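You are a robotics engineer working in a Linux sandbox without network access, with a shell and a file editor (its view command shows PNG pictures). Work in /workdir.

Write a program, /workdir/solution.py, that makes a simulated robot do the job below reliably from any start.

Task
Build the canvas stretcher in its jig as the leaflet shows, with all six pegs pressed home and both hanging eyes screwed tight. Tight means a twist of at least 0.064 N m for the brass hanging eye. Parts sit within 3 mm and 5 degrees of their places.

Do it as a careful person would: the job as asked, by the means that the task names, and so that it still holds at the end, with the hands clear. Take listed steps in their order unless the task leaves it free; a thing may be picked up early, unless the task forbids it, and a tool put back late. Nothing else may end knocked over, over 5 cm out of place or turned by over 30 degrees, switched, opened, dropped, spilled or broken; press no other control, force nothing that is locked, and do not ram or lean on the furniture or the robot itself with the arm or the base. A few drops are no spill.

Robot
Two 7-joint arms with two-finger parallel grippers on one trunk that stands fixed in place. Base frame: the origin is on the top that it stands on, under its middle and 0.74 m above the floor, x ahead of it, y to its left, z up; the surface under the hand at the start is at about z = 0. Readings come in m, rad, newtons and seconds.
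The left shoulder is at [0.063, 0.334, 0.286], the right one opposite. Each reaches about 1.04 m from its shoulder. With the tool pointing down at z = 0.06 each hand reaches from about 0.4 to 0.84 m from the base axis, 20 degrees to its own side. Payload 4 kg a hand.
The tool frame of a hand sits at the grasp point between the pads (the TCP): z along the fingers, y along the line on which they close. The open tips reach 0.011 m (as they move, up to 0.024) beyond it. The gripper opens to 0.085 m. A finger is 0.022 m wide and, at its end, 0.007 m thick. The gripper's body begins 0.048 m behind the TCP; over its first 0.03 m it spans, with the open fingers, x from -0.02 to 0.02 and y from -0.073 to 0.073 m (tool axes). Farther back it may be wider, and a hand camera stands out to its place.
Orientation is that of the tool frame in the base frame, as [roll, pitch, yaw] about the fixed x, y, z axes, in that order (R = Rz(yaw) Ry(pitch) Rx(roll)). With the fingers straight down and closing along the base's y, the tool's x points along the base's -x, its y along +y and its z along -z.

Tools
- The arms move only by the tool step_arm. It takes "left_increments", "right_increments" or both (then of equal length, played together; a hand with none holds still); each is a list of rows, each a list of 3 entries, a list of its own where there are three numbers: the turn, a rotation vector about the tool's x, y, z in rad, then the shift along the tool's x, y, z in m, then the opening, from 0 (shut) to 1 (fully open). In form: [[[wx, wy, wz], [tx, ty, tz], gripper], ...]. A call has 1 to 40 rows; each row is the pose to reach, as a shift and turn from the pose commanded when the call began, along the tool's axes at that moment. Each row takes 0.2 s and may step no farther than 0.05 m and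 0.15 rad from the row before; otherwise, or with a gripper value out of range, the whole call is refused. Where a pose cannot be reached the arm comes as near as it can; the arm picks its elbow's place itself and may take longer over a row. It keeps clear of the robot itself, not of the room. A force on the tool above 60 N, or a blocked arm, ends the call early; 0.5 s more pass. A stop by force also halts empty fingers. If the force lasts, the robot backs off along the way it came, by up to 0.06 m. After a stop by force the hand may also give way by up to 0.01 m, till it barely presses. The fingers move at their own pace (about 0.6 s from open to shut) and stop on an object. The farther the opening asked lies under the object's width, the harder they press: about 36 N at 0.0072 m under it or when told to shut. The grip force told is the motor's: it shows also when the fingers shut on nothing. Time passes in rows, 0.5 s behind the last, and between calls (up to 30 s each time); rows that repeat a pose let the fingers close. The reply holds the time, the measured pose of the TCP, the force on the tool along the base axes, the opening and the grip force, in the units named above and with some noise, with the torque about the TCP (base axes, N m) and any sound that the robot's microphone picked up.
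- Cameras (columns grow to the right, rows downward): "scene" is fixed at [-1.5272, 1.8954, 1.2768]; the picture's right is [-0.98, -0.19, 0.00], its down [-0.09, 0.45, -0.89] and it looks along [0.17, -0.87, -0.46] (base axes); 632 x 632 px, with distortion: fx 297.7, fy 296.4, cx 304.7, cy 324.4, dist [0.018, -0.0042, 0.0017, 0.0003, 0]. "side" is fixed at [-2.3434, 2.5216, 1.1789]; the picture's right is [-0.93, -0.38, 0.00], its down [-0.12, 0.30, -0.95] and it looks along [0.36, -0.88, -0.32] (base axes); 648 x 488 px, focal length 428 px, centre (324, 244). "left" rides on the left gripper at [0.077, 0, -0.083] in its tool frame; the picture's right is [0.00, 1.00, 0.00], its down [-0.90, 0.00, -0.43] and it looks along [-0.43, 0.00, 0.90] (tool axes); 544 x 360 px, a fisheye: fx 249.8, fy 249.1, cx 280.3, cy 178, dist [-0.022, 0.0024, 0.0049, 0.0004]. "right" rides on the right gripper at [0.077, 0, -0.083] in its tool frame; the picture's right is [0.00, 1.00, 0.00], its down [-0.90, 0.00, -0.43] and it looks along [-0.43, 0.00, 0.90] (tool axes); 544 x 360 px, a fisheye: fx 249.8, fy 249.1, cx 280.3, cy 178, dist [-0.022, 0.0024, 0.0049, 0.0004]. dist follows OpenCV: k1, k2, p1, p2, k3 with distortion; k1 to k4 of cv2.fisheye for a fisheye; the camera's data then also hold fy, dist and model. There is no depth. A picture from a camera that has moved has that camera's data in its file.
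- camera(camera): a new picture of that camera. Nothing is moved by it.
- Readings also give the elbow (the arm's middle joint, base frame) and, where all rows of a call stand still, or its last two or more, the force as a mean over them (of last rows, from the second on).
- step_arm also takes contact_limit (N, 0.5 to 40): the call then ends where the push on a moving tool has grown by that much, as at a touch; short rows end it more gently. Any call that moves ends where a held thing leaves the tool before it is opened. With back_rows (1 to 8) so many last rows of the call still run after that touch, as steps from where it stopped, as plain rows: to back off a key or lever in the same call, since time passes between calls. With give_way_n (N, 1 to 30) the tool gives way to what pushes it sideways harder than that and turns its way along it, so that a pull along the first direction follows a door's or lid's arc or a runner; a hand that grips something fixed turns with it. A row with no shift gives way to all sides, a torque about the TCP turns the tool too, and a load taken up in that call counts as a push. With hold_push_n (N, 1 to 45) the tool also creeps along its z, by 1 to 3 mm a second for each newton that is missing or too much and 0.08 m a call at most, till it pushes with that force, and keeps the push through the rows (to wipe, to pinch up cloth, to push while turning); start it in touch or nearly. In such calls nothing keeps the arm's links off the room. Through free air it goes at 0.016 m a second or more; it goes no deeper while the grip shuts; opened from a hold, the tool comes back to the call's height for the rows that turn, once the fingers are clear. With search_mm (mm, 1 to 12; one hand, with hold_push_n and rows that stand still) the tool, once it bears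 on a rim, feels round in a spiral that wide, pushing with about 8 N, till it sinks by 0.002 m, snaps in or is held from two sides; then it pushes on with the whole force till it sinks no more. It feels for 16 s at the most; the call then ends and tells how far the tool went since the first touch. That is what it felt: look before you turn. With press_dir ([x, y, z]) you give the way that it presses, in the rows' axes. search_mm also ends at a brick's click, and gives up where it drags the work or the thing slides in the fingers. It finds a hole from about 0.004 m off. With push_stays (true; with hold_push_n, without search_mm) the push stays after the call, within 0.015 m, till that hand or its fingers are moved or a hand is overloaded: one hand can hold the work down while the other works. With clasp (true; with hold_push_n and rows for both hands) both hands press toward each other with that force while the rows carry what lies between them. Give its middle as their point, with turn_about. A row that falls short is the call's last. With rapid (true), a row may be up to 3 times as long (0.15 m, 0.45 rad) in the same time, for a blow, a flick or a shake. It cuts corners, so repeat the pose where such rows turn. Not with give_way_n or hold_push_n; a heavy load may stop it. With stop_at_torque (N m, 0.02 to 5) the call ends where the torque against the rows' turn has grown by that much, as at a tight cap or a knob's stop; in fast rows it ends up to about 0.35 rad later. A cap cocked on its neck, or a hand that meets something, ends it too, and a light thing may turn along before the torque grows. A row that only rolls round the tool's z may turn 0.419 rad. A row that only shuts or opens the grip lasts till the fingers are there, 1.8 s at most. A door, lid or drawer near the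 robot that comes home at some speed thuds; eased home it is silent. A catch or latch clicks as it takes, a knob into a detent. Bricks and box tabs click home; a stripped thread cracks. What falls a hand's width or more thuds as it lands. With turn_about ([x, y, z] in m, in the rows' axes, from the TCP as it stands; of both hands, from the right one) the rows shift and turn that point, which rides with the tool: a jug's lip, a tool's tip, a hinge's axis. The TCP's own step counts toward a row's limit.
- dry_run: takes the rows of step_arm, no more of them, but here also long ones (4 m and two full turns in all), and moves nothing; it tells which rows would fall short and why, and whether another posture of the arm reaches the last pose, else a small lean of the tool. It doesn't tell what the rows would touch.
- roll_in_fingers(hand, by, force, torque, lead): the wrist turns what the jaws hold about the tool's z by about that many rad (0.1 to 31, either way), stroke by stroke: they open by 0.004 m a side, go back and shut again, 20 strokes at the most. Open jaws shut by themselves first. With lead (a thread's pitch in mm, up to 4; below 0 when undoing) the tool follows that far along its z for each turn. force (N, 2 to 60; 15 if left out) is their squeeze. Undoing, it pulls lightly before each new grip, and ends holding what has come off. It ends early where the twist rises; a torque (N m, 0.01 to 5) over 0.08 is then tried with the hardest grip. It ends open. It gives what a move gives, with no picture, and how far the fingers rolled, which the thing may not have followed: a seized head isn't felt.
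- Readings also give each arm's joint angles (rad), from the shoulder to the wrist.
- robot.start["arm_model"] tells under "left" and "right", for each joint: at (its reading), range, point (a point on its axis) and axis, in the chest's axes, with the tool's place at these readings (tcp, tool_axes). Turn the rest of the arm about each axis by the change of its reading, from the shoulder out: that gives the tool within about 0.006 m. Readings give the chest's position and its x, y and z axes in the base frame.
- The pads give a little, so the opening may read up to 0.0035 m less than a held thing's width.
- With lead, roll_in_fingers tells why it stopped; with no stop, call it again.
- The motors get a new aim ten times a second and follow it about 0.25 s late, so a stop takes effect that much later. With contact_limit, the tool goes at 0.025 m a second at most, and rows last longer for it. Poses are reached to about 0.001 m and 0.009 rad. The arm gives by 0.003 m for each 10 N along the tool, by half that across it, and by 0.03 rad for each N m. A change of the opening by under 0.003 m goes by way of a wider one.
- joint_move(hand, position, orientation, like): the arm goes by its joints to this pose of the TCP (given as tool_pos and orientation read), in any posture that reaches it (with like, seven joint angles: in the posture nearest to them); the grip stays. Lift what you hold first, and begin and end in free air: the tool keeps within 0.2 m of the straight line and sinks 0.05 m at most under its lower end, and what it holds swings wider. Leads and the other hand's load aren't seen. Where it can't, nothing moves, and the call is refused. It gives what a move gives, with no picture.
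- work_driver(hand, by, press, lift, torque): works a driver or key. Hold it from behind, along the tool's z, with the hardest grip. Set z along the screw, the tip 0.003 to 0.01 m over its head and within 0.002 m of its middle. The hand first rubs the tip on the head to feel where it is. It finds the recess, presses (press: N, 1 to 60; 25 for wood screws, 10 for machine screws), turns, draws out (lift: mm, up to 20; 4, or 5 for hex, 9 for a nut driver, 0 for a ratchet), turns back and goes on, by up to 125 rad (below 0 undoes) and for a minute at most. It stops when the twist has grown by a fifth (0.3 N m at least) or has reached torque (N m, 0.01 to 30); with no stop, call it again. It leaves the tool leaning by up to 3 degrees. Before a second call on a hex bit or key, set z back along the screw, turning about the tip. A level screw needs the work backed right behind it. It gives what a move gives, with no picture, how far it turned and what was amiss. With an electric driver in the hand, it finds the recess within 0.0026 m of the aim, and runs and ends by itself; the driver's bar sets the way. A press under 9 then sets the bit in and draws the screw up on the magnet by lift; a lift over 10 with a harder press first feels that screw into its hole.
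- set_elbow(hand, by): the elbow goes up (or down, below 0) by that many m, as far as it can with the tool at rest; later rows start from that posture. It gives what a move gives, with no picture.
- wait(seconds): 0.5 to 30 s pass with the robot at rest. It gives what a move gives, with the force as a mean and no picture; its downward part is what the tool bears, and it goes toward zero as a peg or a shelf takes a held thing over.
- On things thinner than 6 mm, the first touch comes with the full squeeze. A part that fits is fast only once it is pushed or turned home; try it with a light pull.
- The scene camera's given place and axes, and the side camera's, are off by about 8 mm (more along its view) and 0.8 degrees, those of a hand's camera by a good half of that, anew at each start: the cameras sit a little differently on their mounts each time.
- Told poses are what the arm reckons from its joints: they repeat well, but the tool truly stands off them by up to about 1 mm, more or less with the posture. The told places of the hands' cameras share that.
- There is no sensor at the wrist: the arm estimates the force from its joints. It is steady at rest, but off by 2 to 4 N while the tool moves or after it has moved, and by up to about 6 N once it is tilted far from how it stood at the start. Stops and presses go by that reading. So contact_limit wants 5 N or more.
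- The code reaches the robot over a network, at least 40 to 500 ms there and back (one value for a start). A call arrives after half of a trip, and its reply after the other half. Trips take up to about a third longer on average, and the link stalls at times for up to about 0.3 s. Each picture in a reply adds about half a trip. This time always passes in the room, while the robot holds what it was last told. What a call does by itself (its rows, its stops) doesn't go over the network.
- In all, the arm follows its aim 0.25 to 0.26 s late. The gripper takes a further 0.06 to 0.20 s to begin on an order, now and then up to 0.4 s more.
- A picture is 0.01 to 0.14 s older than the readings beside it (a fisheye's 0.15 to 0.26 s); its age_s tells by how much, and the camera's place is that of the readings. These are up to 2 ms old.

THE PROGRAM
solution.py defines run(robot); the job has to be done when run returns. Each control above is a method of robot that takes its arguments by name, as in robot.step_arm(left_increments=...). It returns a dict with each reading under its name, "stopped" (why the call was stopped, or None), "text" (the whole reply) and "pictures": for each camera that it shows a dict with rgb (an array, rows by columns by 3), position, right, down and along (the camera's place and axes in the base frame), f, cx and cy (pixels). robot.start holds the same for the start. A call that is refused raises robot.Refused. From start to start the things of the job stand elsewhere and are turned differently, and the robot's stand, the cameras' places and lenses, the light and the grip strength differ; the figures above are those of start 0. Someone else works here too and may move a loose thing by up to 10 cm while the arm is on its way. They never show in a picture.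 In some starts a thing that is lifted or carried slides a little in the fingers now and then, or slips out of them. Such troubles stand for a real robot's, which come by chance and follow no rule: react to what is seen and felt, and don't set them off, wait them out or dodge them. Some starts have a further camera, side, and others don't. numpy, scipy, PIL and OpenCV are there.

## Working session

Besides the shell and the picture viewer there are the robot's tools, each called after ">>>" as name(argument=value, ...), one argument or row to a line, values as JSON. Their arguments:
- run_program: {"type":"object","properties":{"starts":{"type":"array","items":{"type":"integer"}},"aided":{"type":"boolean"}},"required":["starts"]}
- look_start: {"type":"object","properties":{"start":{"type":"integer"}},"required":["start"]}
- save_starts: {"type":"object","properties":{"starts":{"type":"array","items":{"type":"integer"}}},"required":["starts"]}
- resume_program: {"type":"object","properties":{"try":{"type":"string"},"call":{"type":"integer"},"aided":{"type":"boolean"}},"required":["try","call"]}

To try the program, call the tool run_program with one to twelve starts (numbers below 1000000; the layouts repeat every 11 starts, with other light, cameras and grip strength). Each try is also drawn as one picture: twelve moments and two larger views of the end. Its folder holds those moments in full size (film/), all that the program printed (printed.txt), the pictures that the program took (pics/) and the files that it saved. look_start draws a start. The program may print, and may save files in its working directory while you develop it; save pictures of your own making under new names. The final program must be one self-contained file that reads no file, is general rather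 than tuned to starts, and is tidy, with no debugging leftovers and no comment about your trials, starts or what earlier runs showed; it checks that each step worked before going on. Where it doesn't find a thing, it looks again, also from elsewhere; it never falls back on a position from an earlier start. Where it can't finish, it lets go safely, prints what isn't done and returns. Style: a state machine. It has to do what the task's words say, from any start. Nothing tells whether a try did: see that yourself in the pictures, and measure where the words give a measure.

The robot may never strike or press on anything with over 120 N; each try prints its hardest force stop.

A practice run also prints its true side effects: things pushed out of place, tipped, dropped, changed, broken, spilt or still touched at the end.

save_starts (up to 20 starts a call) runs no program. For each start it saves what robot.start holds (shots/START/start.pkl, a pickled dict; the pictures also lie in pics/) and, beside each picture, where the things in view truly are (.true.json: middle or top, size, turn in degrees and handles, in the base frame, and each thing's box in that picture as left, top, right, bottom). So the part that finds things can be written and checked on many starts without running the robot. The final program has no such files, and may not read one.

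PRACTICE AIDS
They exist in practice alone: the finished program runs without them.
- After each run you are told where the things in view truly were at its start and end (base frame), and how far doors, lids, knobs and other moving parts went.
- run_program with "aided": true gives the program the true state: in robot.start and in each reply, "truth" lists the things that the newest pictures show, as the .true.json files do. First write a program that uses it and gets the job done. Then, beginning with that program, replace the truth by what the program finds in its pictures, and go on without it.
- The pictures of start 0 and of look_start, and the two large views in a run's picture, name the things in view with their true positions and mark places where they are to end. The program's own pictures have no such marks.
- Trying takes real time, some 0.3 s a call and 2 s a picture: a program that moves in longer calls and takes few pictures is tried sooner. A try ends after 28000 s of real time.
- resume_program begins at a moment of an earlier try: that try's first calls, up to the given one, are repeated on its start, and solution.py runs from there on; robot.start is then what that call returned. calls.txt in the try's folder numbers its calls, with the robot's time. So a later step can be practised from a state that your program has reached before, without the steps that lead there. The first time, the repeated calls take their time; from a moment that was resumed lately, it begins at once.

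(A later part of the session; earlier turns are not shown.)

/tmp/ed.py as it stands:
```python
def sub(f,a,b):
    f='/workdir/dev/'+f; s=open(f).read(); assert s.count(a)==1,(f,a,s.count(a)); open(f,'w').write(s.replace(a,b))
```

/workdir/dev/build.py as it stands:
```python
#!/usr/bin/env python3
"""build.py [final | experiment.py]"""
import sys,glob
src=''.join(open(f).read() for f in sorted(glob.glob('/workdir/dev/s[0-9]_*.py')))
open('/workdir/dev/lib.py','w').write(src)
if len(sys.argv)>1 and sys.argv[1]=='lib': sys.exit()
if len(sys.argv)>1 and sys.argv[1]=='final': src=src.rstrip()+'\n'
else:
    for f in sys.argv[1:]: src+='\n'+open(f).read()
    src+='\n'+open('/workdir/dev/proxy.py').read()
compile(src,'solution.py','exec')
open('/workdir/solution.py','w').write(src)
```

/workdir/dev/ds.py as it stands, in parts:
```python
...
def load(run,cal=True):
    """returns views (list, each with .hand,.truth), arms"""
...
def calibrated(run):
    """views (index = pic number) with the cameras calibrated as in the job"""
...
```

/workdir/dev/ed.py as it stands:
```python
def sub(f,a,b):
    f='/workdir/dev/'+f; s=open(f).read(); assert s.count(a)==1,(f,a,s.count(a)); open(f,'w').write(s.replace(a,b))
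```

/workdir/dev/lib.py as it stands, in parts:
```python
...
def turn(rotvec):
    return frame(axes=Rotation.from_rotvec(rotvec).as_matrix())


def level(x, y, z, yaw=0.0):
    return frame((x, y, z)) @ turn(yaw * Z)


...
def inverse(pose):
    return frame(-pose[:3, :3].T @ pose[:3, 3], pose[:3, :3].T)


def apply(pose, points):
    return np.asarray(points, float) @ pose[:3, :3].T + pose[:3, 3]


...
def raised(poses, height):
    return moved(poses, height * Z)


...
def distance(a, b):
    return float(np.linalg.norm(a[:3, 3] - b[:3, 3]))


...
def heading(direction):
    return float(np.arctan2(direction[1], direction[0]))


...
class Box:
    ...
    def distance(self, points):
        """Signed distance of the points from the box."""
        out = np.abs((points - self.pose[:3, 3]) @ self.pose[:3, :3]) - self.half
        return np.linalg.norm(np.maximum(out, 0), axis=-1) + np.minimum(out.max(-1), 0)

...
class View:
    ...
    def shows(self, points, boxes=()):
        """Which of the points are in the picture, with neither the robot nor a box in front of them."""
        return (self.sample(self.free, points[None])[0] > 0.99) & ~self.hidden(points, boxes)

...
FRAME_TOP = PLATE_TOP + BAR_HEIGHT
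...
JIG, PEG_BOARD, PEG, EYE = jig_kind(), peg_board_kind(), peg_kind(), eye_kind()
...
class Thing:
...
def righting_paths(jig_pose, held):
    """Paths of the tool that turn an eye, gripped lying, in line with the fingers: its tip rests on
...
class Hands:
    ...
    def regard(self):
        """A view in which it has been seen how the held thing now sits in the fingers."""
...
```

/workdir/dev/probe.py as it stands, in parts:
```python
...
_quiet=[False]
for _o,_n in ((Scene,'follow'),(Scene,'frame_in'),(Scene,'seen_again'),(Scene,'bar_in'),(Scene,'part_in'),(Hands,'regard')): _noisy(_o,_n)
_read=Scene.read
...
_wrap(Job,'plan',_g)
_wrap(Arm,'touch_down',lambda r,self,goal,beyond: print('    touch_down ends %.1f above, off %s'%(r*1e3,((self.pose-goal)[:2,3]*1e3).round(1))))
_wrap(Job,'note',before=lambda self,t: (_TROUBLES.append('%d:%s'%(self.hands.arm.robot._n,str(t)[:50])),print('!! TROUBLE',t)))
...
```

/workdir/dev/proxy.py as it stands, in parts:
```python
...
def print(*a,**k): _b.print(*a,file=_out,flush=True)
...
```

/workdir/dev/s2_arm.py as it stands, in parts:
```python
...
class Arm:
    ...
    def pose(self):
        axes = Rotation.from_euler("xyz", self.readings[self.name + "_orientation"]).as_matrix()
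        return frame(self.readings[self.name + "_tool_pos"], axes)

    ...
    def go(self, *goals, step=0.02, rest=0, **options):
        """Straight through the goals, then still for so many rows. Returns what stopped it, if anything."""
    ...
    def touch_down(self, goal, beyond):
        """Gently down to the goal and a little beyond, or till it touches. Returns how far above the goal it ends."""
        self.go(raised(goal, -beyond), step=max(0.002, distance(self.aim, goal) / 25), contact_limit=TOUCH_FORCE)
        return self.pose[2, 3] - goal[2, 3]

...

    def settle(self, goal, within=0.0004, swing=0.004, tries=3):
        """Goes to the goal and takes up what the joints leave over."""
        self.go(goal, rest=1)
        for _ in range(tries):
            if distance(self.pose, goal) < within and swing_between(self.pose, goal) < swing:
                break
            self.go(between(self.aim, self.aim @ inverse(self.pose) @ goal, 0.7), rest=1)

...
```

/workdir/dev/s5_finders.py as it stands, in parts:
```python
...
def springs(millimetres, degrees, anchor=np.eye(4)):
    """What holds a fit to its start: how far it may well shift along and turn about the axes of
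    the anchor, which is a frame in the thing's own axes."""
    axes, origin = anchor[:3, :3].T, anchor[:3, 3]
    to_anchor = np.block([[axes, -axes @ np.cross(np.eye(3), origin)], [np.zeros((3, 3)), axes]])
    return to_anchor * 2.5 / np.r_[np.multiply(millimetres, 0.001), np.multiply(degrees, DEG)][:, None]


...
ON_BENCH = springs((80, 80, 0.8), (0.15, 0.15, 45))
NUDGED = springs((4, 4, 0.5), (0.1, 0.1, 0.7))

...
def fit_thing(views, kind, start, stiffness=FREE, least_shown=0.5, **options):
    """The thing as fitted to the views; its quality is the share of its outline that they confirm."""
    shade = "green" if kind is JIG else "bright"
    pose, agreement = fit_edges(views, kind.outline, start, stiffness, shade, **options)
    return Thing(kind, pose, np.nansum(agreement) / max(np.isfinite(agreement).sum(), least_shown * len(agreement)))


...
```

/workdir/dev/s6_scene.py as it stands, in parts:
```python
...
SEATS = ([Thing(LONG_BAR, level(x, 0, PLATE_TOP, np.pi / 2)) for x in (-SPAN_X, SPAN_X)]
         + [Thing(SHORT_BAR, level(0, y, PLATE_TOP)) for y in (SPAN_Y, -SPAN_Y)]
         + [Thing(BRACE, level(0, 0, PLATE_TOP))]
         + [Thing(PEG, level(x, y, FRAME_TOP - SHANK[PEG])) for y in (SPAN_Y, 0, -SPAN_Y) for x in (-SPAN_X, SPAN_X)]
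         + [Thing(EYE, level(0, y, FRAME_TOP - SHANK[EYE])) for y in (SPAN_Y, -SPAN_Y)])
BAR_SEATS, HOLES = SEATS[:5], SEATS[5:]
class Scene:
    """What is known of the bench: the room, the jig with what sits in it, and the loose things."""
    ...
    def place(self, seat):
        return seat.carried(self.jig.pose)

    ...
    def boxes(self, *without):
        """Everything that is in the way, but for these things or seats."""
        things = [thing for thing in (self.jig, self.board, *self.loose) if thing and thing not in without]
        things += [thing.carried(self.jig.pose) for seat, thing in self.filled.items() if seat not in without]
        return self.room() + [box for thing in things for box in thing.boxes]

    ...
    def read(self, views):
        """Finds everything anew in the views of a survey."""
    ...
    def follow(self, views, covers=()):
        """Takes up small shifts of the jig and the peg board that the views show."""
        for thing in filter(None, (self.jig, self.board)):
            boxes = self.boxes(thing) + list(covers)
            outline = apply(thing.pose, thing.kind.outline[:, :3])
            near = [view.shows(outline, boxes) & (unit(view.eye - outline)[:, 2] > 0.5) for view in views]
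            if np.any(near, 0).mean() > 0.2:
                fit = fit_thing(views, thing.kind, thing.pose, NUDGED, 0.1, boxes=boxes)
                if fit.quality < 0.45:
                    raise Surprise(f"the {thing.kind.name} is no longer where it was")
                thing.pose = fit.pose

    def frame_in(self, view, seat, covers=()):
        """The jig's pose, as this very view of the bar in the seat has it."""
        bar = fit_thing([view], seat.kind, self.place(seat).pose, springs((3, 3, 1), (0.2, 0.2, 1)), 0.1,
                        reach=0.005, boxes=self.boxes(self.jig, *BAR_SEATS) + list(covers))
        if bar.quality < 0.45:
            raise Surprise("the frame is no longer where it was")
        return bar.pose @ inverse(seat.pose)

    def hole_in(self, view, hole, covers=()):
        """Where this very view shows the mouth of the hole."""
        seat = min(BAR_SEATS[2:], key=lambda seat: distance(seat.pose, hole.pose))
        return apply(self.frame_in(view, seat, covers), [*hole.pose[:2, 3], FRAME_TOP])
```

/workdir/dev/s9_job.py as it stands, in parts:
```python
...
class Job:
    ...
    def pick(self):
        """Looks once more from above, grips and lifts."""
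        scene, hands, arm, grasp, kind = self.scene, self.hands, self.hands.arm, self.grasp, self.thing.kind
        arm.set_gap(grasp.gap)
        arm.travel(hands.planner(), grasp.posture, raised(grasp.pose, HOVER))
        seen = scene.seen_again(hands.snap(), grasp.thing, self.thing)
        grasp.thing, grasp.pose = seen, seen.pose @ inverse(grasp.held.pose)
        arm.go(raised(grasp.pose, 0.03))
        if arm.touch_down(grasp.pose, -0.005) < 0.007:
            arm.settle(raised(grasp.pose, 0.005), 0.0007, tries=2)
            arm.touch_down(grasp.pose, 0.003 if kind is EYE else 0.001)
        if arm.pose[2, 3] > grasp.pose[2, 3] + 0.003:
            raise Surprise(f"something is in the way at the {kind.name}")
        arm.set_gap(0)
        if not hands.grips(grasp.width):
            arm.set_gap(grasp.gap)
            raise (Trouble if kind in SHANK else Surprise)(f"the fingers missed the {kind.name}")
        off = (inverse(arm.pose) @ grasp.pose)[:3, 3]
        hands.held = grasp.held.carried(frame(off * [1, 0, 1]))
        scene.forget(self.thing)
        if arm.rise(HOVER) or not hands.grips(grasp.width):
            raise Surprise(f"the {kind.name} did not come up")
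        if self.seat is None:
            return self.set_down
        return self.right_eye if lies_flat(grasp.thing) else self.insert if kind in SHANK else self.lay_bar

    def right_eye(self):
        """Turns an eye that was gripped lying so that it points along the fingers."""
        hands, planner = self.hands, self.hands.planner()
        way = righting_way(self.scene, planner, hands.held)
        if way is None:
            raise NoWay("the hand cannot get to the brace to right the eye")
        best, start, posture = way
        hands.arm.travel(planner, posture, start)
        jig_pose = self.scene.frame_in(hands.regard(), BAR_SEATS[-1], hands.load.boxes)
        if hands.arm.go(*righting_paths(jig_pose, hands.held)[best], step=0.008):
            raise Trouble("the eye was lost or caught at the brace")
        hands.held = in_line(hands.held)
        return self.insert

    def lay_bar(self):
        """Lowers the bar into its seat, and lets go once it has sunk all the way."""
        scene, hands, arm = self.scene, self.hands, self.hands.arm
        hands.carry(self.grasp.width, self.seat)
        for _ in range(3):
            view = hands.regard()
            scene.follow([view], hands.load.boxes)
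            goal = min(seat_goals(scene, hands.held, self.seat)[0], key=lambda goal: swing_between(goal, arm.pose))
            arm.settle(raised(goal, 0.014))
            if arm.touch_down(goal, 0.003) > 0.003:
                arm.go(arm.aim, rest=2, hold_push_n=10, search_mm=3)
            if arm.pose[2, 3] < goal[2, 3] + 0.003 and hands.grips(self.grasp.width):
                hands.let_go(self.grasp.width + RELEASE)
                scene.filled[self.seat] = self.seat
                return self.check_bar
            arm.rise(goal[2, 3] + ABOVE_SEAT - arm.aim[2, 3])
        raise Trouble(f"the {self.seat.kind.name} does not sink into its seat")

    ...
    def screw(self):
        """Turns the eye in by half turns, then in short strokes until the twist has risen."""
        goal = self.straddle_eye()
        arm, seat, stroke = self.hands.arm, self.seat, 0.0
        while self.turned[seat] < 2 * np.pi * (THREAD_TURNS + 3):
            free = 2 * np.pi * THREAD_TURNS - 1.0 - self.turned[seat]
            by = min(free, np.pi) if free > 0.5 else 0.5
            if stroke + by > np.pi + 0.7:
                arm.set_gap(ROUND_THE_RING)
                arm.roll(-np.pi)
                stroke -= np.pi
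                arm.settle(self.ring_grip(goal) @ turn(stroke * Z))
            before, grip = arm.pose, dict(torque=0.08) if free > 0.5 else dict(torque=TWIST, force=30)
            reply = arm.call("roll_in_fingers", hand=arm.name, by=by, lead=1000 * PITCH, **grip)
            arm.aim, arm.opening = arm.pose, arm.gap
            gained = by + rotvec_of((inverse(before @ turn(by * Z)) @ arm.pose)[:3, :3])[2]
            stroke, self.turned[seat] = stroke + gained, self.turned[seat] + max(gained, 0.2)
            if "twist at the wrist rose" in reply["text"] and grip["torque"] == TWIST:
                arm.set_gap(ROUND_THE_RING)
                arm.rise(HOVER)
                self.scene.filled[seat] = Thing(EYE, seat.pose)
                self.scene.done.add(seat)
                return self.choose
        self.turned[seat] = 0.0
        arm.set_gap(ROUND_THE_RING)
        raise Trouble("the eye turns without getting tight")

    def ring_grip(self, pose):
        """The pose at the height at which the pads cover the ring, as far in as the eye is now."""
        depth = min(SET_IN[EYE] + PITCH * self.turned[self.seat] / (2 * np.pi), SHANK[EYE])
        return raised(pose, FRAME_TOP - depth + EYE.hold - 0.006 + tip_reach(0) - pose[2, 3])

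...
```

View /tmp/m.png

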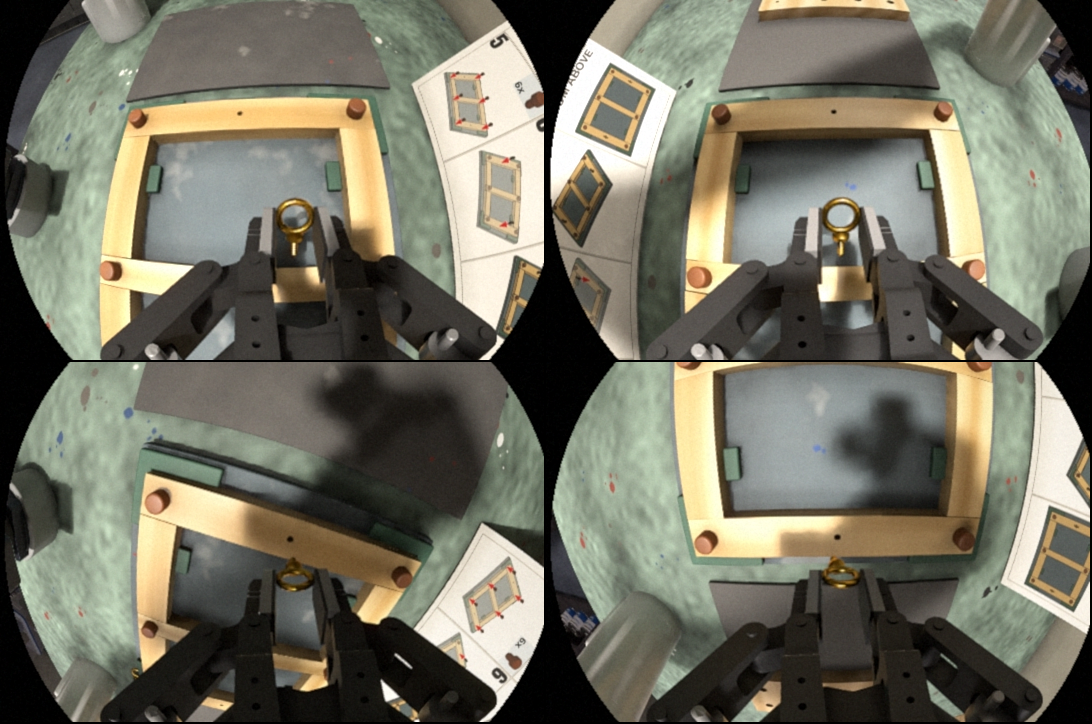

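```bash
cd /workdir && dev/show 016_start22 | awk '/== lay_bar/,/== check_bar/' | grep -E "==|fit|touch_down|search" | cut -c1-150; dev/show 016_start22 | awk '/== insert/,/== press|== screw|!!/' | grep -E "== insert|touch_down" | cut -c1-100 | tr '\n' ' ' | sed 's/== insert/\n/g; s/touch_down ends//g; s/above, off//g'; echo; dev/show 016_start22 | awk '/== press t 502/,/== examine/' | cut -c1-170
```

```text
== lay_bar t 122.5 call 54 left seat 0
    fit long bar q0.58 [204.4 -60.5 111.7] yaw90.2 tilt0.9 | err [-0.6 -0.5  0.7] true yaw 90 tilt 1 moved [-0.3  0.3  0.2]
    fit jig q0.84 [304.1 -60.4   8.9] yaw-0.1 tilt0.0 | err [ 1.1 -0.4 -4.1] true yaw -90 tilt 0 moved [1.2 0.4 0. ]
    touch_down ends 3.2 above, off [-1.2 -0.1]
  #60 step_arm l {'hold_push_n': 10, 'search_mm': 3} t 156.1 [0.2023, -0.0328, 0.0423] F [1.2, 2.9, 8.2] gap 0.032 31.9
== check_bar t 159.4 call 62 left seat 0
== lay_bar t 188.4 call 77 left seat 1
    fit long bar q0.87 [399.4 -60.7 110.8] yaw-89.7 tilt1.6 | err [ 0.4 -0.7  1.8] true yaw 91 tilt 2 moved [ 0.1  1.1 -0.8]
    fit jig q0.83 [299.5 -62.2   9.1] yaw0.1 tilt0.0 | err [-2.5 -1.2 -3.9] true yaw -90 tilt 0 moved [-1.5 -0.3  0. ]
    touch_down ends 7.7 above, off [0.9 0. ]
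  #88 step_arm l {'hold_push_n': 10, 'search_mm': 3} t 211.3 [0.3991, -0.0885, 0.0481] F [-0.6, 0.2, 0.4] gap 0.032 31.7
== check_bar t 214.3 call 90 left seat 1
== lay_bar t 245.4 call 105 right seat 2
    fit short bar q0.87 [300.8  75.  111.6] yaw179.8 tilt0.1 | err [-0.2 -0.  -0.4] true yaw 180 tilt 0 moved [-0.1 -0.3 -0. ]
    fit jig q0.74 [301.4 -61.8   9.2] yaw0.2 tilt0.0 | err [ 0.4 -1.8 -3.8] true yaw -90 tilt 0 moved [ 0.3 -0.6  0. ]
    touch_down ends -1.0 above, off [-0.3  0.3]
== check_bar t 259.7 call 112 right seat 2
== lay_bar t 286.6 call 127 right seat 3
    fit short bar q0.86 [ 300.6 -198.3  111.6] yaw0.4 tilt0.2 | err [-0.4 -0.3 -0.4] true yaw 0 tilt 0 moved [-0.2  0.2  0.2]
    fit jig q0.84 [300.9 -60.8   9.2] yaw0.3 tilt0.0 | err [-0.1 -0.8 -3.8] true yaw -90 tilt 0 moved [0.3 0.6 0. ]
    fit peg board q1.00 [ 292.8 -449.3   12.8] yaw-0.1 tilt0.0 | err [-10.2 -64.3  -0.2] true yaw -90 tilt 0 moved [ 0.2  0.9 -0. ]
    touch_down ends -0.8 above, off [-0.2 -0.1]
== check_bar t 303.2 call 137 right seat 3
== lay_bar t 331.7 call 151 left seat 4
    fit brace q0.72 [300.7 -60.4 111.6] yaw0.8 tilt0.2 | err [-0.3 -0.4 -0.4] true yaw 1 tilt 0 moved [ 0.3 -0.2  0.1]
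    fit jig q0.83 [301.1 -62.2   9.3] yaw0.3 tilt0.0 | err [ 0.1 -2.2 -3.7] true yaw -90 tilt 0 moved [ 0.2 -1.8  0. ]
    touch_down ends -0.8 above, off [-0.4  0.1]
== check_bar t 345.9 call 159 left seat 4

 t 392.7 call 180 right seat 9      -1.2  [0.1 0.1]      -9.0  [-0.3  1.1] 
 t 486.8 call 228 right seat 5      -8.6  [ 0.1 -0.1] 
 t 549.6 call 262 right seat 6      -6.6  [-0.   0.6] 
 t 624.6 call 300 right seat 7      -9.0  [0.8 0. ] 
 t 695.0 call 337 right seat 8      -8.0  [0.2 0.2] 
 t 763.8 call 373 right seat 10      -9.8  [0.  0.5] 
 t 1077.1 call 519 right seat 11 
 t 1278.8 call 606 right seat 11 
 t 1568.2 call 732 right seat 11      -8.1  [ 0.3 -0.2] 
 t 1831.4 call 829 right seat 12 
 t 1969.3 call 892 right seat 12      -10.3  [-0.1  0.2] 
== press t 502.4 call 237 right seat 5
  #238 step_arm r  t 503.9 [0.2076, 0.0729, 0.1132] F [-3.1, 1.2, -1.8] gap 0.0 23.4
  #239 joint_move r  t 506.0 [0.2035, 0.0742, 0.1117] F [0.1, 0.5, -1.2] gap 0.0 23.2
  #241 camera r pic 37
    part_in
    fit peg q0.95 [201.3  74.3  38.6] yaw-2.2 tilt0.4 | err [-0.7 -0.7 -2.4] true yaw -113 tilt 1 moved [-1.4 -0.3  2.6]
    hole_in
    fit short bar q0.94 [300.4  74.9  26.7] yaw0.3 tilt0.0 | err [ 0.4 -0.1  0.7] true yaw -180 tilt 0 moved [-0.8  0.  -0. ]
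  #242 step_arm r  t 509.6 [0.2017, 0.074, 0.0868] F [-0.3, -0.2, 0.8] gap 0.0 23.2
  #243 step_arm r CL t 512.2 [0.2018, 0.0752, 0.0767] F [-3.3, -0.3, 1.2] gap 0.0 23.0
     >> stopped in row 8 (right hand): the force on the tool changed by as much as was asked; the commanded pose now lies on the row's line, as far along as the tool got
    touch_down ends 5.4 above, off [-0.1  0.8]
  #244 step_arm r {'hold_push_n': 25} t 514.9 [0.2018, 0.0755, 0.0705] F [-0.6, -4.3, 23.6] gap 0.0 22.2
     >> heard: snap
  #245 step_arm r  t 516.5 [0.2021, 0.075, 0.1096] F [-1.5, 2.1, -1.6] gap 0.0 23.5
== examine t 516.5 call 245 right seat 12
```

```bash
cd /workdir && dev/py - <<'E'
from ed import sub
sub('s6_scene.py','''    def frame_in(self, view, seat, covers=()):
        """The jig's pose, as this very view of the bar in the seat has it."""
''','''    def hole_in(self, view, hole, covers=()):
        """Where this very view shows the mouth of the hole."""
        seat = min(BAR_SEATS[2:], key=lambda seat: distance(seat.pose, hole.pose))
''')
sub('s6_scene.py','''        return bar.pose @ inverse(seat.pose)

    def hole_in(self, view, hole, covers=()):
        """Where this very view shows the mouth of the hole."""
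        seat = min(BAR_SEATS[2:], key=lambda seat: distance(seat.pose, hole.pose))
        return apply(self.frame_in(view, seat, covers), [*hole.pose[:2, 3], FRAME_TOP])
''','''        return apply(bar.pose @ inverse(seat.pose), [*hole.pose[:2, 3], FRAME_TOP])
''')
sub('probe.py',"(Scene,'frame_in')","(Scene,'hole_in')")
sub('s9_job.py','''        jig_pose = self.scene.frame_in(hands.regard(), BAR_SEATS[-1], hands.load.boxes)
        if hands.arm.go(*righting_paths(jig_pose, hands.held)[best], step=0.008):
''','''        self.scene.follow([hands.regard()], hands.load.boxes)
        if hands.arm.go(*righting_paths(self.scene.jig.pose, hands.held)[best], step=0.008, contact_limit=20):
''')
sub('s2_arm.py','def settle(self, goal, within=0.0004, swing=0.004, tries=3):','def settle(self, goal, within=0.0005, swing=0.015, tries=2):')
sub('s9_job.py','arm.settle(raised(grasp.pose, 0.005), 0.0007, tries=2)','arm.settle(raised(grasp.pose, 0.005), 0.0008)')
sub('s9_job.py','arm.settle(raised(goal, 0.014))','arm.settle(raised(goal, 0.014), swing=0.004, tries=3)')
sub('s9_job.py','arm.settle(self.ring_grip(goal) @ turn(stroke * Z))','arm.settle(self.ring_grip(goal) @ turn(stroke * Z), 0.0008, tries=1)')
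sub('s9_job.py','if arm.touch_down(goal, 0.003) > 0.003:','if arm.touch_down(goal, 0.003) > 0.002:')
sub('s9_job.py','if arm.pose[2, 3] < goal[2, 3] + 0.003 and hands.grips','if arm.pose[2, 3] < goal[2, 3] + 0.0025 and hands.grips')
sub('s5_finders.py','NUDGED = springs((4, 4, 0.5),','NUDGED = springs((4, 4, 1.5),')
E
cat > /tmp/u7.py <<'E'
from ds import *
np.set_printoptions(suppress=True,precision=2,linewidth=200)
V,arms=calibrated('016_start22')
sc=Scene(); sc.read(V[:13]); sc.loose=[]
def T(v): return np.array([t for t in v.truth if t['name']=='stretcher jig'][0]['centre'][:2])
for i,n in ((14,0),(17,1),(20,2),(23,3),(26,4),(15,1),(18,2),(21,3),(24,4),(27,5)):
    v=V[i]; sc.filled={s:s for s in SEATS[:n]}; cov=[] if i%3==0 else Thing(SEATS[n].kind,raised(sc.place(SEATS[n]).pose,0.085)).boxes
    out=[]
    for z,t in ((0.5,.1),(1.5,.1),(4,.1),(1.5,.4)):
        f=fit_thing([v],JIG,sc.jig.pose,springs((4,4,z),(t,t,0.7)),0.1,boxes=sc.boxes(sc.jig)+cov)
        out.append('%s q%.2f'%(np.r_[(f.pose[:2,3]-T(v))*1e3,f.pose[2,3]*1e3].round(1),f.quality))
    print(i,v.hand[0],*out)
fix=arms['right'].camera_fix
pickle.dump({h:a.camera_fix for h,a in arms.items()},open('/tmp/fix_017_start22.pkl','wb'))
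V,_=calibrated('017_start22'); sc.filled={s:s for s in SEATS[:11]}
for i in (3,13,30):
    v=V[i]; boxes=sc.boxes(sc.jig); outline=apply(sc.jig.pose,JIG.outline[:,:3])
    f=fit_thing([v],JIG,sc.jig.pose,NUDGED,0.1,boxes=boxes); print(i,v.shows(outline,boxes).mean(),f.quality,(f.pose[:2,3]-T(v))*1e3)
E
dev/py /tmp/u7.py
```

```text
14 l [ 1.1 -0.4  0.4] q0.84 [ 1.  -0.4  0.6] q0.79 [ 0.8 -0.4  0.9] q0.79 [ 1.  -0.4  0.6] q0.79
17 l [-2.4 -0.9  0.5] q0.81 [-2.  -0.9  1. ] q0.80 [-1.  -0.7  2.2] q0.80 [-2.  -0.9  1. ] q0.80
20 r [-0.1 -1.7  0.4] q0.79 [-0.1 -1.6  0.6] q0.79 [-0.  -1.5  0.9] q0.79 [-0.1 -1.6  0.6] q0.79
23 r [ 0.  -1.   0.4] q0.86 [ 0.  -1.   0.4] q0.86 [ 0.  -1.   0.6] q0.81 [ 0.  -1.   0.4] q0.86
26 l [ 0.3 -2.1  0.4] q0.72 [ 0.4 -2.1  0.6] q0.76 [ 0.7 -1.8  1.4] q0.77 [ 0.4 -2.1  0.6] q0.76
15 l [-1.  -0.8  0.6] q0.89 [-1.2 -0.9  1.6] q0.98 [-1.2 -1.   2.2] q0.98 [-1.2 -0.9  1.6] q0.98
18 l [ 0.5 -0.6  0.4] q0.78 [ 0.7 -0.7  0.8] q0.78 [ 1.2 -0.8  1.8] q0.81 [ 0.7 -0.7  0.8] q0.78
21 r [-0.3 -1.2  0.4] q1.00 [-0.3 -1.2  0.4] q1.00 [-0.3 -1.3  0.6] q1.00 [-0.3 -1.2  0.4] q1.00
24 r [ 0.8 -0.4  0.4] q0.85 [ 0.7 -1.   0.7] q0.89 [ 0.5 -1.3  1.7] q0.93 [ 0.7 -1.   0.7] q0.89
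27 l [-0.6 -0.4  0.4] q0.79 [-0.5 -0.5  0.6] q0.79 [-0.1 -0.8  2.3] q0.87 [-0.5 -0.5  0.6] q0.79
3 0.2642857142857143 0.9230769230769231 [-0.17 -0.14]
13 0.2571428571428571 0.72 [-0.09 -0.62]
30 0.2642857142857143 0.8846153846153846 [-0.13  0.46]
```

```bash
cd /workdir && dev/py - <<'E'
from ed import sub
sub('s5_finders.py','NUDGED = springs((4, 4, 1.5),','NUDGED = springs((4, 4, 5),')
sub('s6_scene.py','                thing.pose = fit.pose\n','                thing.pose = level(*fit.pose[:2, 3], 0, heading(fit.pose[:3, 0]))\n')
E
python3 dev/build.py dev/probe.py
```

```text
(no output)
```

>>> run_program(
  starts=[14,17,19,21],
  aided=true,
)

```text
start 14: the program ran to its end; ended at 1091 s after 583 calls; force stops 0; side effects: none; picture: runs/018_start14/film.png
truly, at the start (base frame, m): long stretcher bar middle [0.4, 0.423, 0.012], turned -17.0 degrees; long stretcher bar middle [0.428, 0.274, 0.015], turned 2.0 degrees; narrow cross brace middle [0.43, 0.21, 0.015], turned 2.0 degrees; short stretcher bar middle [0.353, -0.288, 0.015], turned 0.0 degrees; short stretcher bar middle [0.33, -0.353, 0.015], turned -173.0 degrees; wooden peg middle [0.624, -0.383, 0.014], turned -143.0 degrees; wooden peg middle [0.568, -0.436, 0.014], turned 114.0 degrees; wooden peg middle [0.335, -0.597, 0.014], turned -145.0 degrees; wooden peg middle [0.466, -0.456, 0.02], turned -63.0 degrees; wooden peg middle [0.518, -0.153, 0.014], turned 75.0 degrees; wooden peg middle [0.467, -0.36, 0.02], turned 7.0 degrees; brass hanging eye middle [0.216, -0.478, 0.005], turned -167.0 degrees; brass hanging eye middle [0.489, -0.496, 0.006], turned -95.0 degrees; stretcher jig middle [0.353, -0.06, 0.013], turned -90.0 degrees; peg board middle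 [0.353, -0.385, 0.013], turned -90.0 degrees; stretcher leaflet middle [0.643, -0.06, 0.133], turned -90.0 degrees
truly, at the end (base frame, m): long stretcher bar middle [0.451, -0.06, 0.026], turned -90.0 degrees; long stretcher bar middle [0.254, -0.06, 0.026], turned -90.0 degrees; narrow cross brace middle [0.353, -0.06, 0.026], turned 0.0 degrees; short stretcher bar middle [0.353, 0.077, 0.026], turned 180.0 degrees; short stretcher bar middle [0.352, -0.197, 0.026], turned 180.0 degrees; wooden peg middle [0.254, -0.06, 0.033], turned -64.0 degrees; wooden peg middle [0.255, 0.077, 0.033], turned -104.0 degrees; wooden peg middle [0.254, -0.196, 0.033], turned -40.0 degrees; wooden peg middle [0.451, -0.06, 0.033], turned 15.0 degrees; wooden peg middle [0.451, -0.196, 0.033], turned 91.0 degrees; wooden peg middle [0.452, 0.077, 0.033], turned 88.0 degrees; brass hanging eye middle [0.216, -0.478, 0.005], turned -167.0 degrees; brass hanging eye middle [0.355, 0.023, 0.021], turned -155.0 degrees; peg board middle [0.352, -0.383, 0.013], turned -89.0 degrees; basket middle [0.283, -0.86, 0.03], turned -90.0 degrees; inkpot middle [0.133, -0.86, 0.028], turned -70.0 degrees
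truly, parts that move: white picture box right front ear turns from 90 (shut) to 0 (open) degrees: 0 at the start, 0 to 0 on the way, 0 at the end; white picture box right side turns from 90 (shut) to 0 (open) degrees: 0 at the start, 0 to 0 on the way, 0 at the end; white picture box front wall turns from 90 (shut) to 0 (open) degrees: -0 at the start, -0 to -0 on the way, -0 at the end; white picture box inner wall turns from 90 (shut) to 0 (open) degrees: 0 at the start, 0 to 0 on the way, 0 at the end; white picture box left side turns from 90 (shut) to 0 (open) degrees: 0 at the start, 0 to 0 on the way, 0 at the end; white picture box left front ear turns from 90 (shut) to 0 (open) degrees: 0 at the start, 0 to 0 on the way, 0 at the end
done 11/13 t=1090 264:the peg is no longer where it was; 332:the peg is not where it was seen; 340:the peg is not where it was seen; 350:the peg is not where it was seen; 357:the peg is not where it was seen; 358:no peg is to be seen; 466:no hand gets at the eye; 577:the eye does not go into its hole; 578:the eye cannot be set down as it is held; 578:the eye cannot be set down as it is held; 578:the eye cannot be s

start 17: the program ran to its end; ended at 341 s after 214 calls; force stops 0; side effects: none; picture: runs/018_start17/film.png
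truly, at the start (base frame, m): long stretcher bar middle [0.328, 0.403, 0.012], turned -23.0 degrees; long stretcher bar middle [0.315, 0.243, 0.015], turned -3.0 degrees; narrow cross brace middle [0.312, 0.179, 0.015], turned -3.0 degrees; short stretcher bar middle [0.353, -0.288, 0.015], turned 0.0 degrees; short stretcher bar middle [0.353, -0.35, 0.015], turned 0.0 degrees; wooden peg middle [0.521, -0.342, 0.014], turned -137.0 degrees; wooden peg middle [0.433, -0.545, 0.014], turned 92.0 degrees; wooden peg middle [0.174, -0.211, 0.014], turned -35.0 degrees; wooden peg middle [0.274, -0.535, 0.014], turned -38.0 degrees; wooden peg middle [0.516, -0.3, 0.014], turned 132.0 degrees; wooden peg middle [0.328, -0.537, 0.008], turned -177.0 degrees; brass hanging eye middle [0.221, -0.506, 0.009], turned -12.0 degrees; brass hanging eye middle [0.518, -0.142, 0.004], turned 159.0 degrees; peg board middle [0.353, -0.385, 0.013], turned -90.0 degrees; stretcher jig middle [0.353, -0.06, 0.013], turned -90.0 degrees; stretcher leaflet middle [0.65, -0.087, 0.133], turned -90.0 degrees
truly, at the end (base frame, m): long stretcher bar middle [0.452, -0.06, 0.026], turned -90.0 degrees; long stretcher bar middle [0.254, -0.06, 0.026], turned -90.0 degrees; narrow cross brace middle [0.354, -0.06, 0.026], turned 0.0 degrees; short stretcher bar middle [0.353, -0.196, 0.026], turned 0.0 degrees; short stretcher bar middle [0.352, 0.077, 0.026], turned 180.0 degrees; wooden peg middle [0.521, -0.342, 0.014], turned -137.0 degrees; wooden peg middle [0.433, -0.545, 0.014], turned 92.0 degrees; wooden peg middle [0.174, -0.211, 0.014], turned -35.0 degrees; wooden peg middle [0.274, -0.535, 0.014], turned -38.0 degrees; wooden peg middle [0.516, -0.3, 0.014], turned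 132.0 degrees; brass hanging eye middle [0.221, -0.506, 0.009], turned -12.0 degrees; brass hanging eye middle [0.518, -0.142, 0.004], turned 159.0 degrees; peg board middle [0.353, -0.385, 0.013], turned -90.0 degrees; basket middle [0.283, -0.86, 0.03], turned -90.0 degrees; inkpot middle [0.133, -0.86, 0.028], turned -70.0 degrees; bar board middle [0.315, 0.243, 0.003], turned -93.0 degrees
truly, parts that move: white picture box inner wall turns from 90 (shut) to 0 (open) degrees: 0 at the start, 0 to 0 on the way, 0 at the end; white picture box right side turns from 90 (shut) to 0 (open) degrees: 0 at the start, 0 to 0 on the way, 0 at the end; white picture box front wall turns from 90 (shut) to 0 (open) degrees: -0 at the start, -0 to -0 on the way, -0 at the end
done 5/13 t=341 178:the frame is no longer where it was; 180:joint_move was refused: it found no way there; not; 181:joint_move was refused: it found no way there; not; 182:joint_move was refused: it found no way there; not; 183:joint_move was refused: it found no way there; not; 184:joint_move was refused: it found no way there; not; 185:joint_move was refused: it found no way there; not; 186:joint_move was refu

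start 19: the program ran to its end; ended at 712 s after 470 calls; force stops 0; side effects: none; picture: runs/018_start19/film.png
truly, at the start (base frame, m): long stretcher bar middle [0.361, 0.314, 0.015], turned 9.0 degrees; long stretcher bar middle [0.309, 0.234, 0.015], turned -3.0 degrees; narrow cross brace middle [0.306, 0.17, 0.015], turned -3.0 degrees; short stretcher bar middle [0.303, -0.288, 0.015], turned 0.0 degrees; short stretcher bar middle [0.303, -0.35, 0.015], turned 0.0 degrees; wooden peg middle [0.458, -0.311, 0.014], turned -60.0 degrees; wooden peg middle [0.297, -0.39, 0.02], turned 173.0 degrees; wooden peg middle [0.359, -0.548, 0.014], turned 25.0 degrees; wooden peg middle [0.541, -0.439, 0.014], turned -114.0 degrees; wooden peg middle [0.166, -0.409, 0.01], turned -99.0 degrees; wooden peg middle [0.493, -0.381, 0.014], turned 82.0 degrees; brass hanging eye middle [0.123, -0.465, 0.004], turned 163.0 degrees; brass hanging eye middle [0.136, -0.336, 0.004], turned -175.0 degrees; stretcher leaflet middle [0.598, -0.108, 0.133], turned -89.0 degrees; peg board middle [0.303, -0.385, 0.013], turned -90.0 degrees; stretcher jig middle [0.303, -0.06, 0.013], turned -90.0 degrees
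truly, at the end (base frame, m): long stretcher bar middle [0.402, -0.06, 0.027], turned -90.0 degrees; long stretcher bar middle [0.205, -0.058, 0.03], turned -90.0 degrees; narrow cross brace middle [0.304, -0.059, 0.029], turned 0.0 degrees; short stretcher bar middle [0.303, -0.196, 0.027], turned -1.0 degrees; short stretcher bar middle [0.304, 0.077, 0.031], turned 180.0 degrees; wooden peg middle [0.458, -0.311, 0.014], turned -60.0 degrees; wooden peg middle [0.297, -0.39, 0.02], turned 173.0 degrees; wooden peg middle [0.359, -0.548, 0.014], turned 25.0 degrees; brass hanging eye middle [0.123, -0.465, 0.004], turned 163.0 degrees; brass hanging eye middle [0.136, -0.336, 0.004], turned -175.0 degrees; peg board middle [0.303, -0.385, 0.013], turned -90.0 degrees; basket middle [0.233, -0.86, 0.03], turned -90.0 degrees; inkpot middle [0.083, -0.86, 0.028], turned -70.0 degrees; bar board middle [0.309, 0.234, 0.003], turned -93.0 degrees
truly, parts that move: white picture box inner wall turns from 90 (shut) to 0 (open) degrees: 0 at the start, 0 to 0 on the way, 0 at the end; white picture box right side turns from 90 (shut) to 0 (open) degrees: 0 at the start, 0 to 0 on the way, 0 at the end; white picture box front wall turns from 90 (shut) to 0 (open) degrees: -0 at the start, -0 to -0 on the way, -0 at the end; white picture box left side turns from 90 (shut) to 0 (open) degrees: 0 at the start, 0 to 0 on the way, 0 at the end
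done 7/13 t=712 265:the peg's head stands 3 mm off its home; 272:the peg's head stands 3 mm off its home; 279:the peg's head stands 3 mm off its home; 286:the peg's head stands 3 mm off its home; 293:the peg's head stands 3 mm off its home; 300:the peg's head stands 3 mm off its home; 307:the peg's head stands 3 mm off its home; 314:the peg's head stands 3 mm off its home; 321:the peg's head stands 3 mm off its h

start 21: the program ran to its end; ended at 542 s after 329 calls; force stops 0; side effects: none; picture: runs/018_start21/film.png
truly, at the start (base frame, m): long stretcher bar middle [0.347, 0.411, 0.014], turned -22.0 degrees; long stretcher bar middle [0.375, 0.29, 0.015], turned 1.0 degrees; narrow cross brace middle [0.47, 0.245, 0.015], turned -2.0 degrees; short stretcher bar middle [0.32, -0.278, 0.015], turned 2.0 degrees; short stretcher bar middle [0.321, -0.34, 0.015], turned 2.0 degrees; wooden peg middle [0.076, -0.24, 0.014], turned 25.0 degrees; wooden peg middle [0.43, -0.39, 0.023], turned -41.0 degrees; wooden peg middle [0.284, -0.519, 0.008], turned 169.0 degrees; wooden peg middle [0.536, -0.406, 0.014], turned 33.0 degrees; wooden peg middle [0.391, -0.557, 0.014], turned 32.0 degrees; wooden peg middle [0.147, -0.288, 0.014], turned 126.0 degrees; brass hanging eye middle [0.176, -0.46, 0.004], turned -95.0 degrees; brass hanging eye middle [0.205, -0.556, 0.004], turned 142.0 degrees; basket middle [0.233, -0.86, 0.03], turned -90.0 degrees; inkpot middle [0.083, -0.86, 0.028], turned -70.0 degrees; stretcher jig middle [0.303, -0.06, 0.013], turned -90.0 degrees
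truly, at the end (base frame, m): long stretcher bar middle [0.4, -0.059, 0.026], turned -90.0 degrees; long stretcher bar middle [0.203, -0.059, 0.026], turned -90.0 degrees; narrow cross brace middle [0.302, -0.059, 0.026], turned 0.0 degrees; short stretcher bar middle [0.302, -0.196, 0.026], turned 0.0 degrees; short stretcher bar middle [0.302, 0.077, 0.026], turned -180.0 degrees; wooden peg middle [0.4, -0.059, 0.033], turned 86.0 degrees; wooden peg middle [0.492, -0.388, 0.008], turned -87.0 degrees; brass hanging eye middle [0.176, -0.46, 0.004], turned -95.0 degrees; brass hanging eye middle [0.205, -0.556, 0.004], turned 142.0 degrees; peg board middle [0.323, -0.375, 0.013], turned -88.0 degrees; basket middle [0.233, -0.86, 0.03], turned -90.0 degrees; inkpot middle [0.083, -0.86, 0.028], turned -70.0 degrees; bar board middle [0.375, 0.289, 0.003], turned -89.0 degrees
truly, parts that move: white picture box inner wall turns from 90 (shut) to 0 (open) degrees: 0 at the start, 0 to 0 on the way, 0 at the end; white picture box lid turns from 90 (shut) to 0 (open) degrees: 0 at the start, 0 to 0 on the way, 0 at the end; white picture box right side turns from 90 (shut) to 0 (open) degrees: 0 at the start, 0 to 0 on the way, 0 at the end; white picture box front wall turns from 90 (shut) to 0 (open) degrees: -0 at the start, -0 to -0 on the way, -0 at the end
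done 9/13 t=541 231:the peg is not where it was seen; 324:the frame is no longer where it was; 325:the peg cannot be set down as it is held; 325:the peg cannot be set down as it is held; 325:the peg cannot be set down as it is held; 325:the peg cannot be set down as it is held; 325:the peg cannot be set down as it is held; 325:the peg cannot be set down as it is held; 325:the peg cannot be set down as it is held;
```

```bash
cd /workdir; for s in 14 17 19 21; do tail -1 runs/018_start$s/out.txt; done; dev/show 018_start17 | awk '/== examine/,0' | cut -c1-230 | head -50
```

```text
real time 857 cpu 85
real time 277 cpu 27
real time 647 cpu 41
real time 447 cpu 49
== examine t 279.2 call 156 left seat 12
  #157 joint_move l  t 282.6 [0.2702, 0.4183, 0.2471] F [0.9, -0.1, 0.6] gap 0.0352 0.0
  #158 joint_move l  t 284.4 [0.2494, 0.5502, 0.1999] F [0.9, -0.4, 1.0] gap 0.0352 0.2
  #159 joint_move r  t 286.2 [0.3442, -0.5273, 0.0951] F [-1.8, -0.9, -2.1] gap 0.0431 0.0
  #161 camera r pic 28
  #162 joint_move r  t 294.8 [0.3471, -0.5372, 0.0954] F [-0.1, 1.4, -1.4] gap 0.0431 0.1
  #164 camera r pic 29
    follow
    fit peg board q1.00 [ 342.8 -449.8   13.3] yaw-0.0 tilt0.0 | err [-10.2 -64.8   0.3] true yaw -90 tilt 0 moved [0.  0.4 0.3]
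    examined peg q0.96 [ 328.2 -537.     8.9] yaw2.6 tilt89.1 | err [ 0.2 -0.   0.9] true yaw -177 tilt 90
== plan t 295.9 call 164 right seat 12
    grasp cost 4.4 lean 45 gap 30 width 16 pad 4.5,4.0 seat 5
== pick t 295.9 call 164 right seat 5
  #165 step_arm r  t 298.0 [0.3472, -0.5371, 0.0954] F [-0.3, -0.1, -2.4] gap 0.0304 0.1
  #166 joint_move r  t 300.8 [0.3292, -0.5559, 0.0766] F [-1.3, -1.3, -4.2] gap 0.0304 0.0
  #168 camera r pic 30
    seen_again
    fit peg q0.62 [ 328.3 -533.1    9. ] yaw1.5 tilt89.1 | err [0.3 3.9 1. ] true yaw -177 tilt 90 moved [0.1 3.9 0.1]
  #169 step_arm r  t 303.2 [0.3286, -0.5517, 0.0567] F [0.3, -3.1, -2.0] gap 0.0304 0.2
  #170 step_arm r CL t 306.4 [0.3286, -0.5521, 0.0314] F [0.3, -2.8, -1.7] gap 0.0304 0.0
    touch_down ends 5.0 above, off [-0.2 -0. ]
  #171 step_arm r  t 307.3 [0.3285, -0.552, 0.0315] F [0.8, -2.7, -2.2] gap 0.0304 0.0
  #172 step_arm r CL t 308.5 [0.3285, -0.5517, 0.0253] F [-0.9, -3.4, -2.2] gap 0.0304 0.1
    touch_down ends -1.1 above, off [-0.3  0.4]
  #173 step_arm r  t 309.7 [0.3285, -0.5517, 0.0253] F [-1.4, -4.0, -2.8] gap 0.0161 19.2
  #174 step_arm r  t 310.9 [0.3283, -0.552, 0.0757] F [-0.6, -3.2, -4.9] gap 0.0161 19.9
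== insert t 310.9 call 174 right seat 5
  #175 joint_move r  t 319.8 [0.2759, 0.0041, 0.0957] F [-2.4, -1.2, -2.4] gap 0.0161 20.1
  #176 joint_move r  t 321.4 [0.2695, 0.0734, 0.0897] F [-4.0, -1.4, -2.1] gap 0.0161 20.0
    regard
  #178 camera r pic 31
    fit peg q0.93 [252.9  76.1  71.3] yaw-100.1 tilt0.2 | err [-1.1 -0.9 -3.7] true yaw 79 tilt 1 moved [-1.  -0.4  0.1]
    fit peg q0.90 [254.7  75.7  71.7] yaw-100.2 tilt14.5 | err [ 0.7 -1.3 -3.3] true yaw 79 tilt 1 moved [-1.9 -0.2  0. ]
    fit peg q0.93 [249.8  76.7  71.9] yaw-100.2 tilt20.4 | err [-4.2 -0.3 -3.1] true yaw 79 tilt 1 moved [-1.4 -0.2  0.2]
    hole_in
    fit short bar q0.18 [352.   76.3  26. ] yaw-0.1 tilt0.0 | err [-0.  -0.7  0. ] true yaw 180 tilt 0 moved [-0.5 -0.2  0. ]
insert: the frame is no longer where it was
!! TROUBLE the frame is no longer where it was
== recover t 322.5 call 178 right seat 5
  #179 step_arm r  t 323.8 [0.2697, 0.0731, 0.11] F [-3.4, 0.5, -3.4] gap 0.0161 20.1
== set_down t 323.8 call 179 right seat 5
  #180 joint_move REFUSED it found no way there; nothing moved
set_down: joint_move was refused: it found no way there; nothing moved
!! TROUBLE joint_move was refused: it found no way there; nothing moved
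== recover t 323.8 call 180 right seat 5
== set_down t 323.8 call 180 right seat 5
  #181 joint_move REFUSED it found no way there; nothing moved
set_down: joint_move was refused: it found no way there; nothing moved
!! TROUBLE joint_move was refused: it found no way there; nothing moved
== recover t 323.8 call 181 right seat 5
```

```bash
cd /workdir && dev/show 018_start19 | awk '/== lay_bar/,/== plan|== examine/' | grep -E "==|fit|touch_down|search|>>" | grep -v "force on the tool changed" | cut -c1-170
```

```text
== lay_bar t 106.5 call 53 left seat 0
    fit long bar q0.77 [204.2 -60.  111.2] yaw-90.1 tilt0.2 | err [-0.8  1.   0.2] true yaw -90 tilt 0 moved [-0.4  0.2  0.1]
    fit jig q0.83 [303.1 -59.8   9.5] yaw0.1 tilt0.0 | err [ 0.1  0.2 -3.5] true yaw -90 tilt 0 moved [0.2 0.2 0.7]
    touch_down ends 0.5 above, off [-0.4 -0.2]
== check_bar t 119.3 call 63 left seat 0
    fit jig q0.99 [302.2 -60.1  10.2] yaw-0.0 tilt0.0 | err [-0.8 -0.1 -2.8] true yaw -90 tilt 0 moved [-0.9 -0.3  1.7]
    fit peg board q0.91 [ 292.5 -449.3   13.1] yaw-0.0 tilt0.0 | err [-10.5 -64.3   0.1] true yaw -90 tilt 0 moved [-0.4  0.3  0.2]
    fit long bar q1.00 [204.6 -60.   26.5] yaw90.2 tilt0.6 | err [-0.4 -0.   0.5] true yaw -90 tilt 0 moved [1.  0.1 0.5]
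== plan t 124.1 call 66 left seat 12
== lay_bar t 138.9 call 76 left seat 1
    fit long bar q0.86 [400.5 -59.9 111.3] yaw-90.0 tilt0.1 | err [-0.5  0.1  0.3] true yaw -90 tilt 1 moved [-0.4  0.3  0.1]
    touch_down ends 0.6 above, off [ 0.1 -0.3]
== check_bar t 152.2 call 85 left seat 1
    fit jig q1.00 [303.  -59.9  10.5] yaw-0.0 tilt0.0 | err [ 0.   0.1 -2.5] true yaw -90 tilt 0 moved [0.9 0.2 2. ]
    fit long bar q0.99 [401.  -60.3  26.2] yaw90.1 tilt0.5 | err [-0.   0.7  0.2] true yaw -90 tilt 0 moved [-0.6 -0.3  0.2]
== plan t 157.5 call 88 left seat 12
== lay_bar t 177.7 call 100 right seat 2
    fit short bar q0.93 [303.1  76.3 110.9] yaw179.9 tilt0.4 | err [-0.9  0.3 -0.1] true yaw 180 tilt 0 moved [-0.   0.1 -0. ]
    fit jig q0.92 [301.6 -59.9  10. ] yaw0.0 tilt0.0 | err [-1.4  0.1 -3. ] true yaw -90 tilt 0 moved [-1.5  0.   1.5]
    touch_down ends -0.2 above, off [-0.2 -0. ]
== check_bar t 193.3 call 110 right seat 2
    fit jig q0.85 [301.7 -60.7  10. ] yaw-0.0 tilt0.0 | err [-1.3 -0.7 -3. ] true yaw -90 tilt 0 moved [ 0.1 -0.8  1.5]
    fit short bar q0.97 [301.2  76.3  26.4] yaw-0.1 tilt0.3 | err [-0.8 -0.7  0.4] true yaw 180 tilt 0 moved [-0.4  0.5  0.4]
== plan t 198.7 call 113 right seat 12
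== lay_bar t 211.9 call 123 right seat 3
    fit short bar q0.93 [ 301.3 -197.3  110.9] yaw-0.4 tilt0.2 | err [-0.7  0.7 -0.1] true yaw 0 tilt 0 moved [-0.2 -0.1  0.1]
    fit jig q0.96 [302.9 -59.9   9.1] yaw-0.1 tilt0.0 | err [-0.1  0.1 -3.9] true yaw -90 tilt 0 moved [1.2 0.8 0.6]
    fit peg board q1.00 [ 291.9 -449.3   13.2] yaw-0.1 tilt0.0 | err [-11.1 -64.3   0.2] true yaw -90 tilt 0 moved [-0.5  0.1  0.2]
    touch_down ends -0.0 above, off [-0.  -0.4]
== check_bar t 224.7 call 133 right seat 3
    fit jig q0.89 [303.2 -60.6  10.2] yaw-0.2 tilt0.0 | err [ 0.2 -0.6 -2.8] true yaw -90 tilt 0 moved [ 0.3 -0.7  1.7]
    fit short bar q0.96 [ 302.8 -196.8   26.2] yaw-0.2 tilt0.2 | err [-0.2  0.2  0.2] true yaw 0 tilt 0 moved [0.1 0.2 0.2]
== plan t 229.4 call 136 right seat 12
== lay_bar t 248.8 call 147 left seat 4
    fit brace q0.79 [303.7 -60.1 110.6] yaw-0.1 tilt0.3 | err [-0.3  0.9 -0.4] true yaw 0 tilt 0 moved [ 0.2  0.4 -0.1]
    fit jig q0.83 [302.5 -59.6   8.4] yaw-0.1 tilt0.0 | err [-0.5  0.4 -4.6] true yaw -90 tilt 0 moved [-0.7  1.  -0.1]
    touch_down ends -0.1 above, off [-0.2  0.5]
== check_bar t 261.5 call 157 left seat 4
    fit jig q0.94 [302.1 -59.8  10. ] yaw-0.1 tilt0.0 | err [-0.9  0.2 -3. ] true yaw -90 tilt 0 moved [-0.4 -0.2  1.5]
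    fit brace q0.97 [301.9 -59.8  25.6] yaw-0.1 tilt0.2 | err [-0.1  0.2 -0.4] true yaw 0 tilt 0 moved [-0.2  0.  -0.4]
== examine t 267.7 call 160 left seat 12
```

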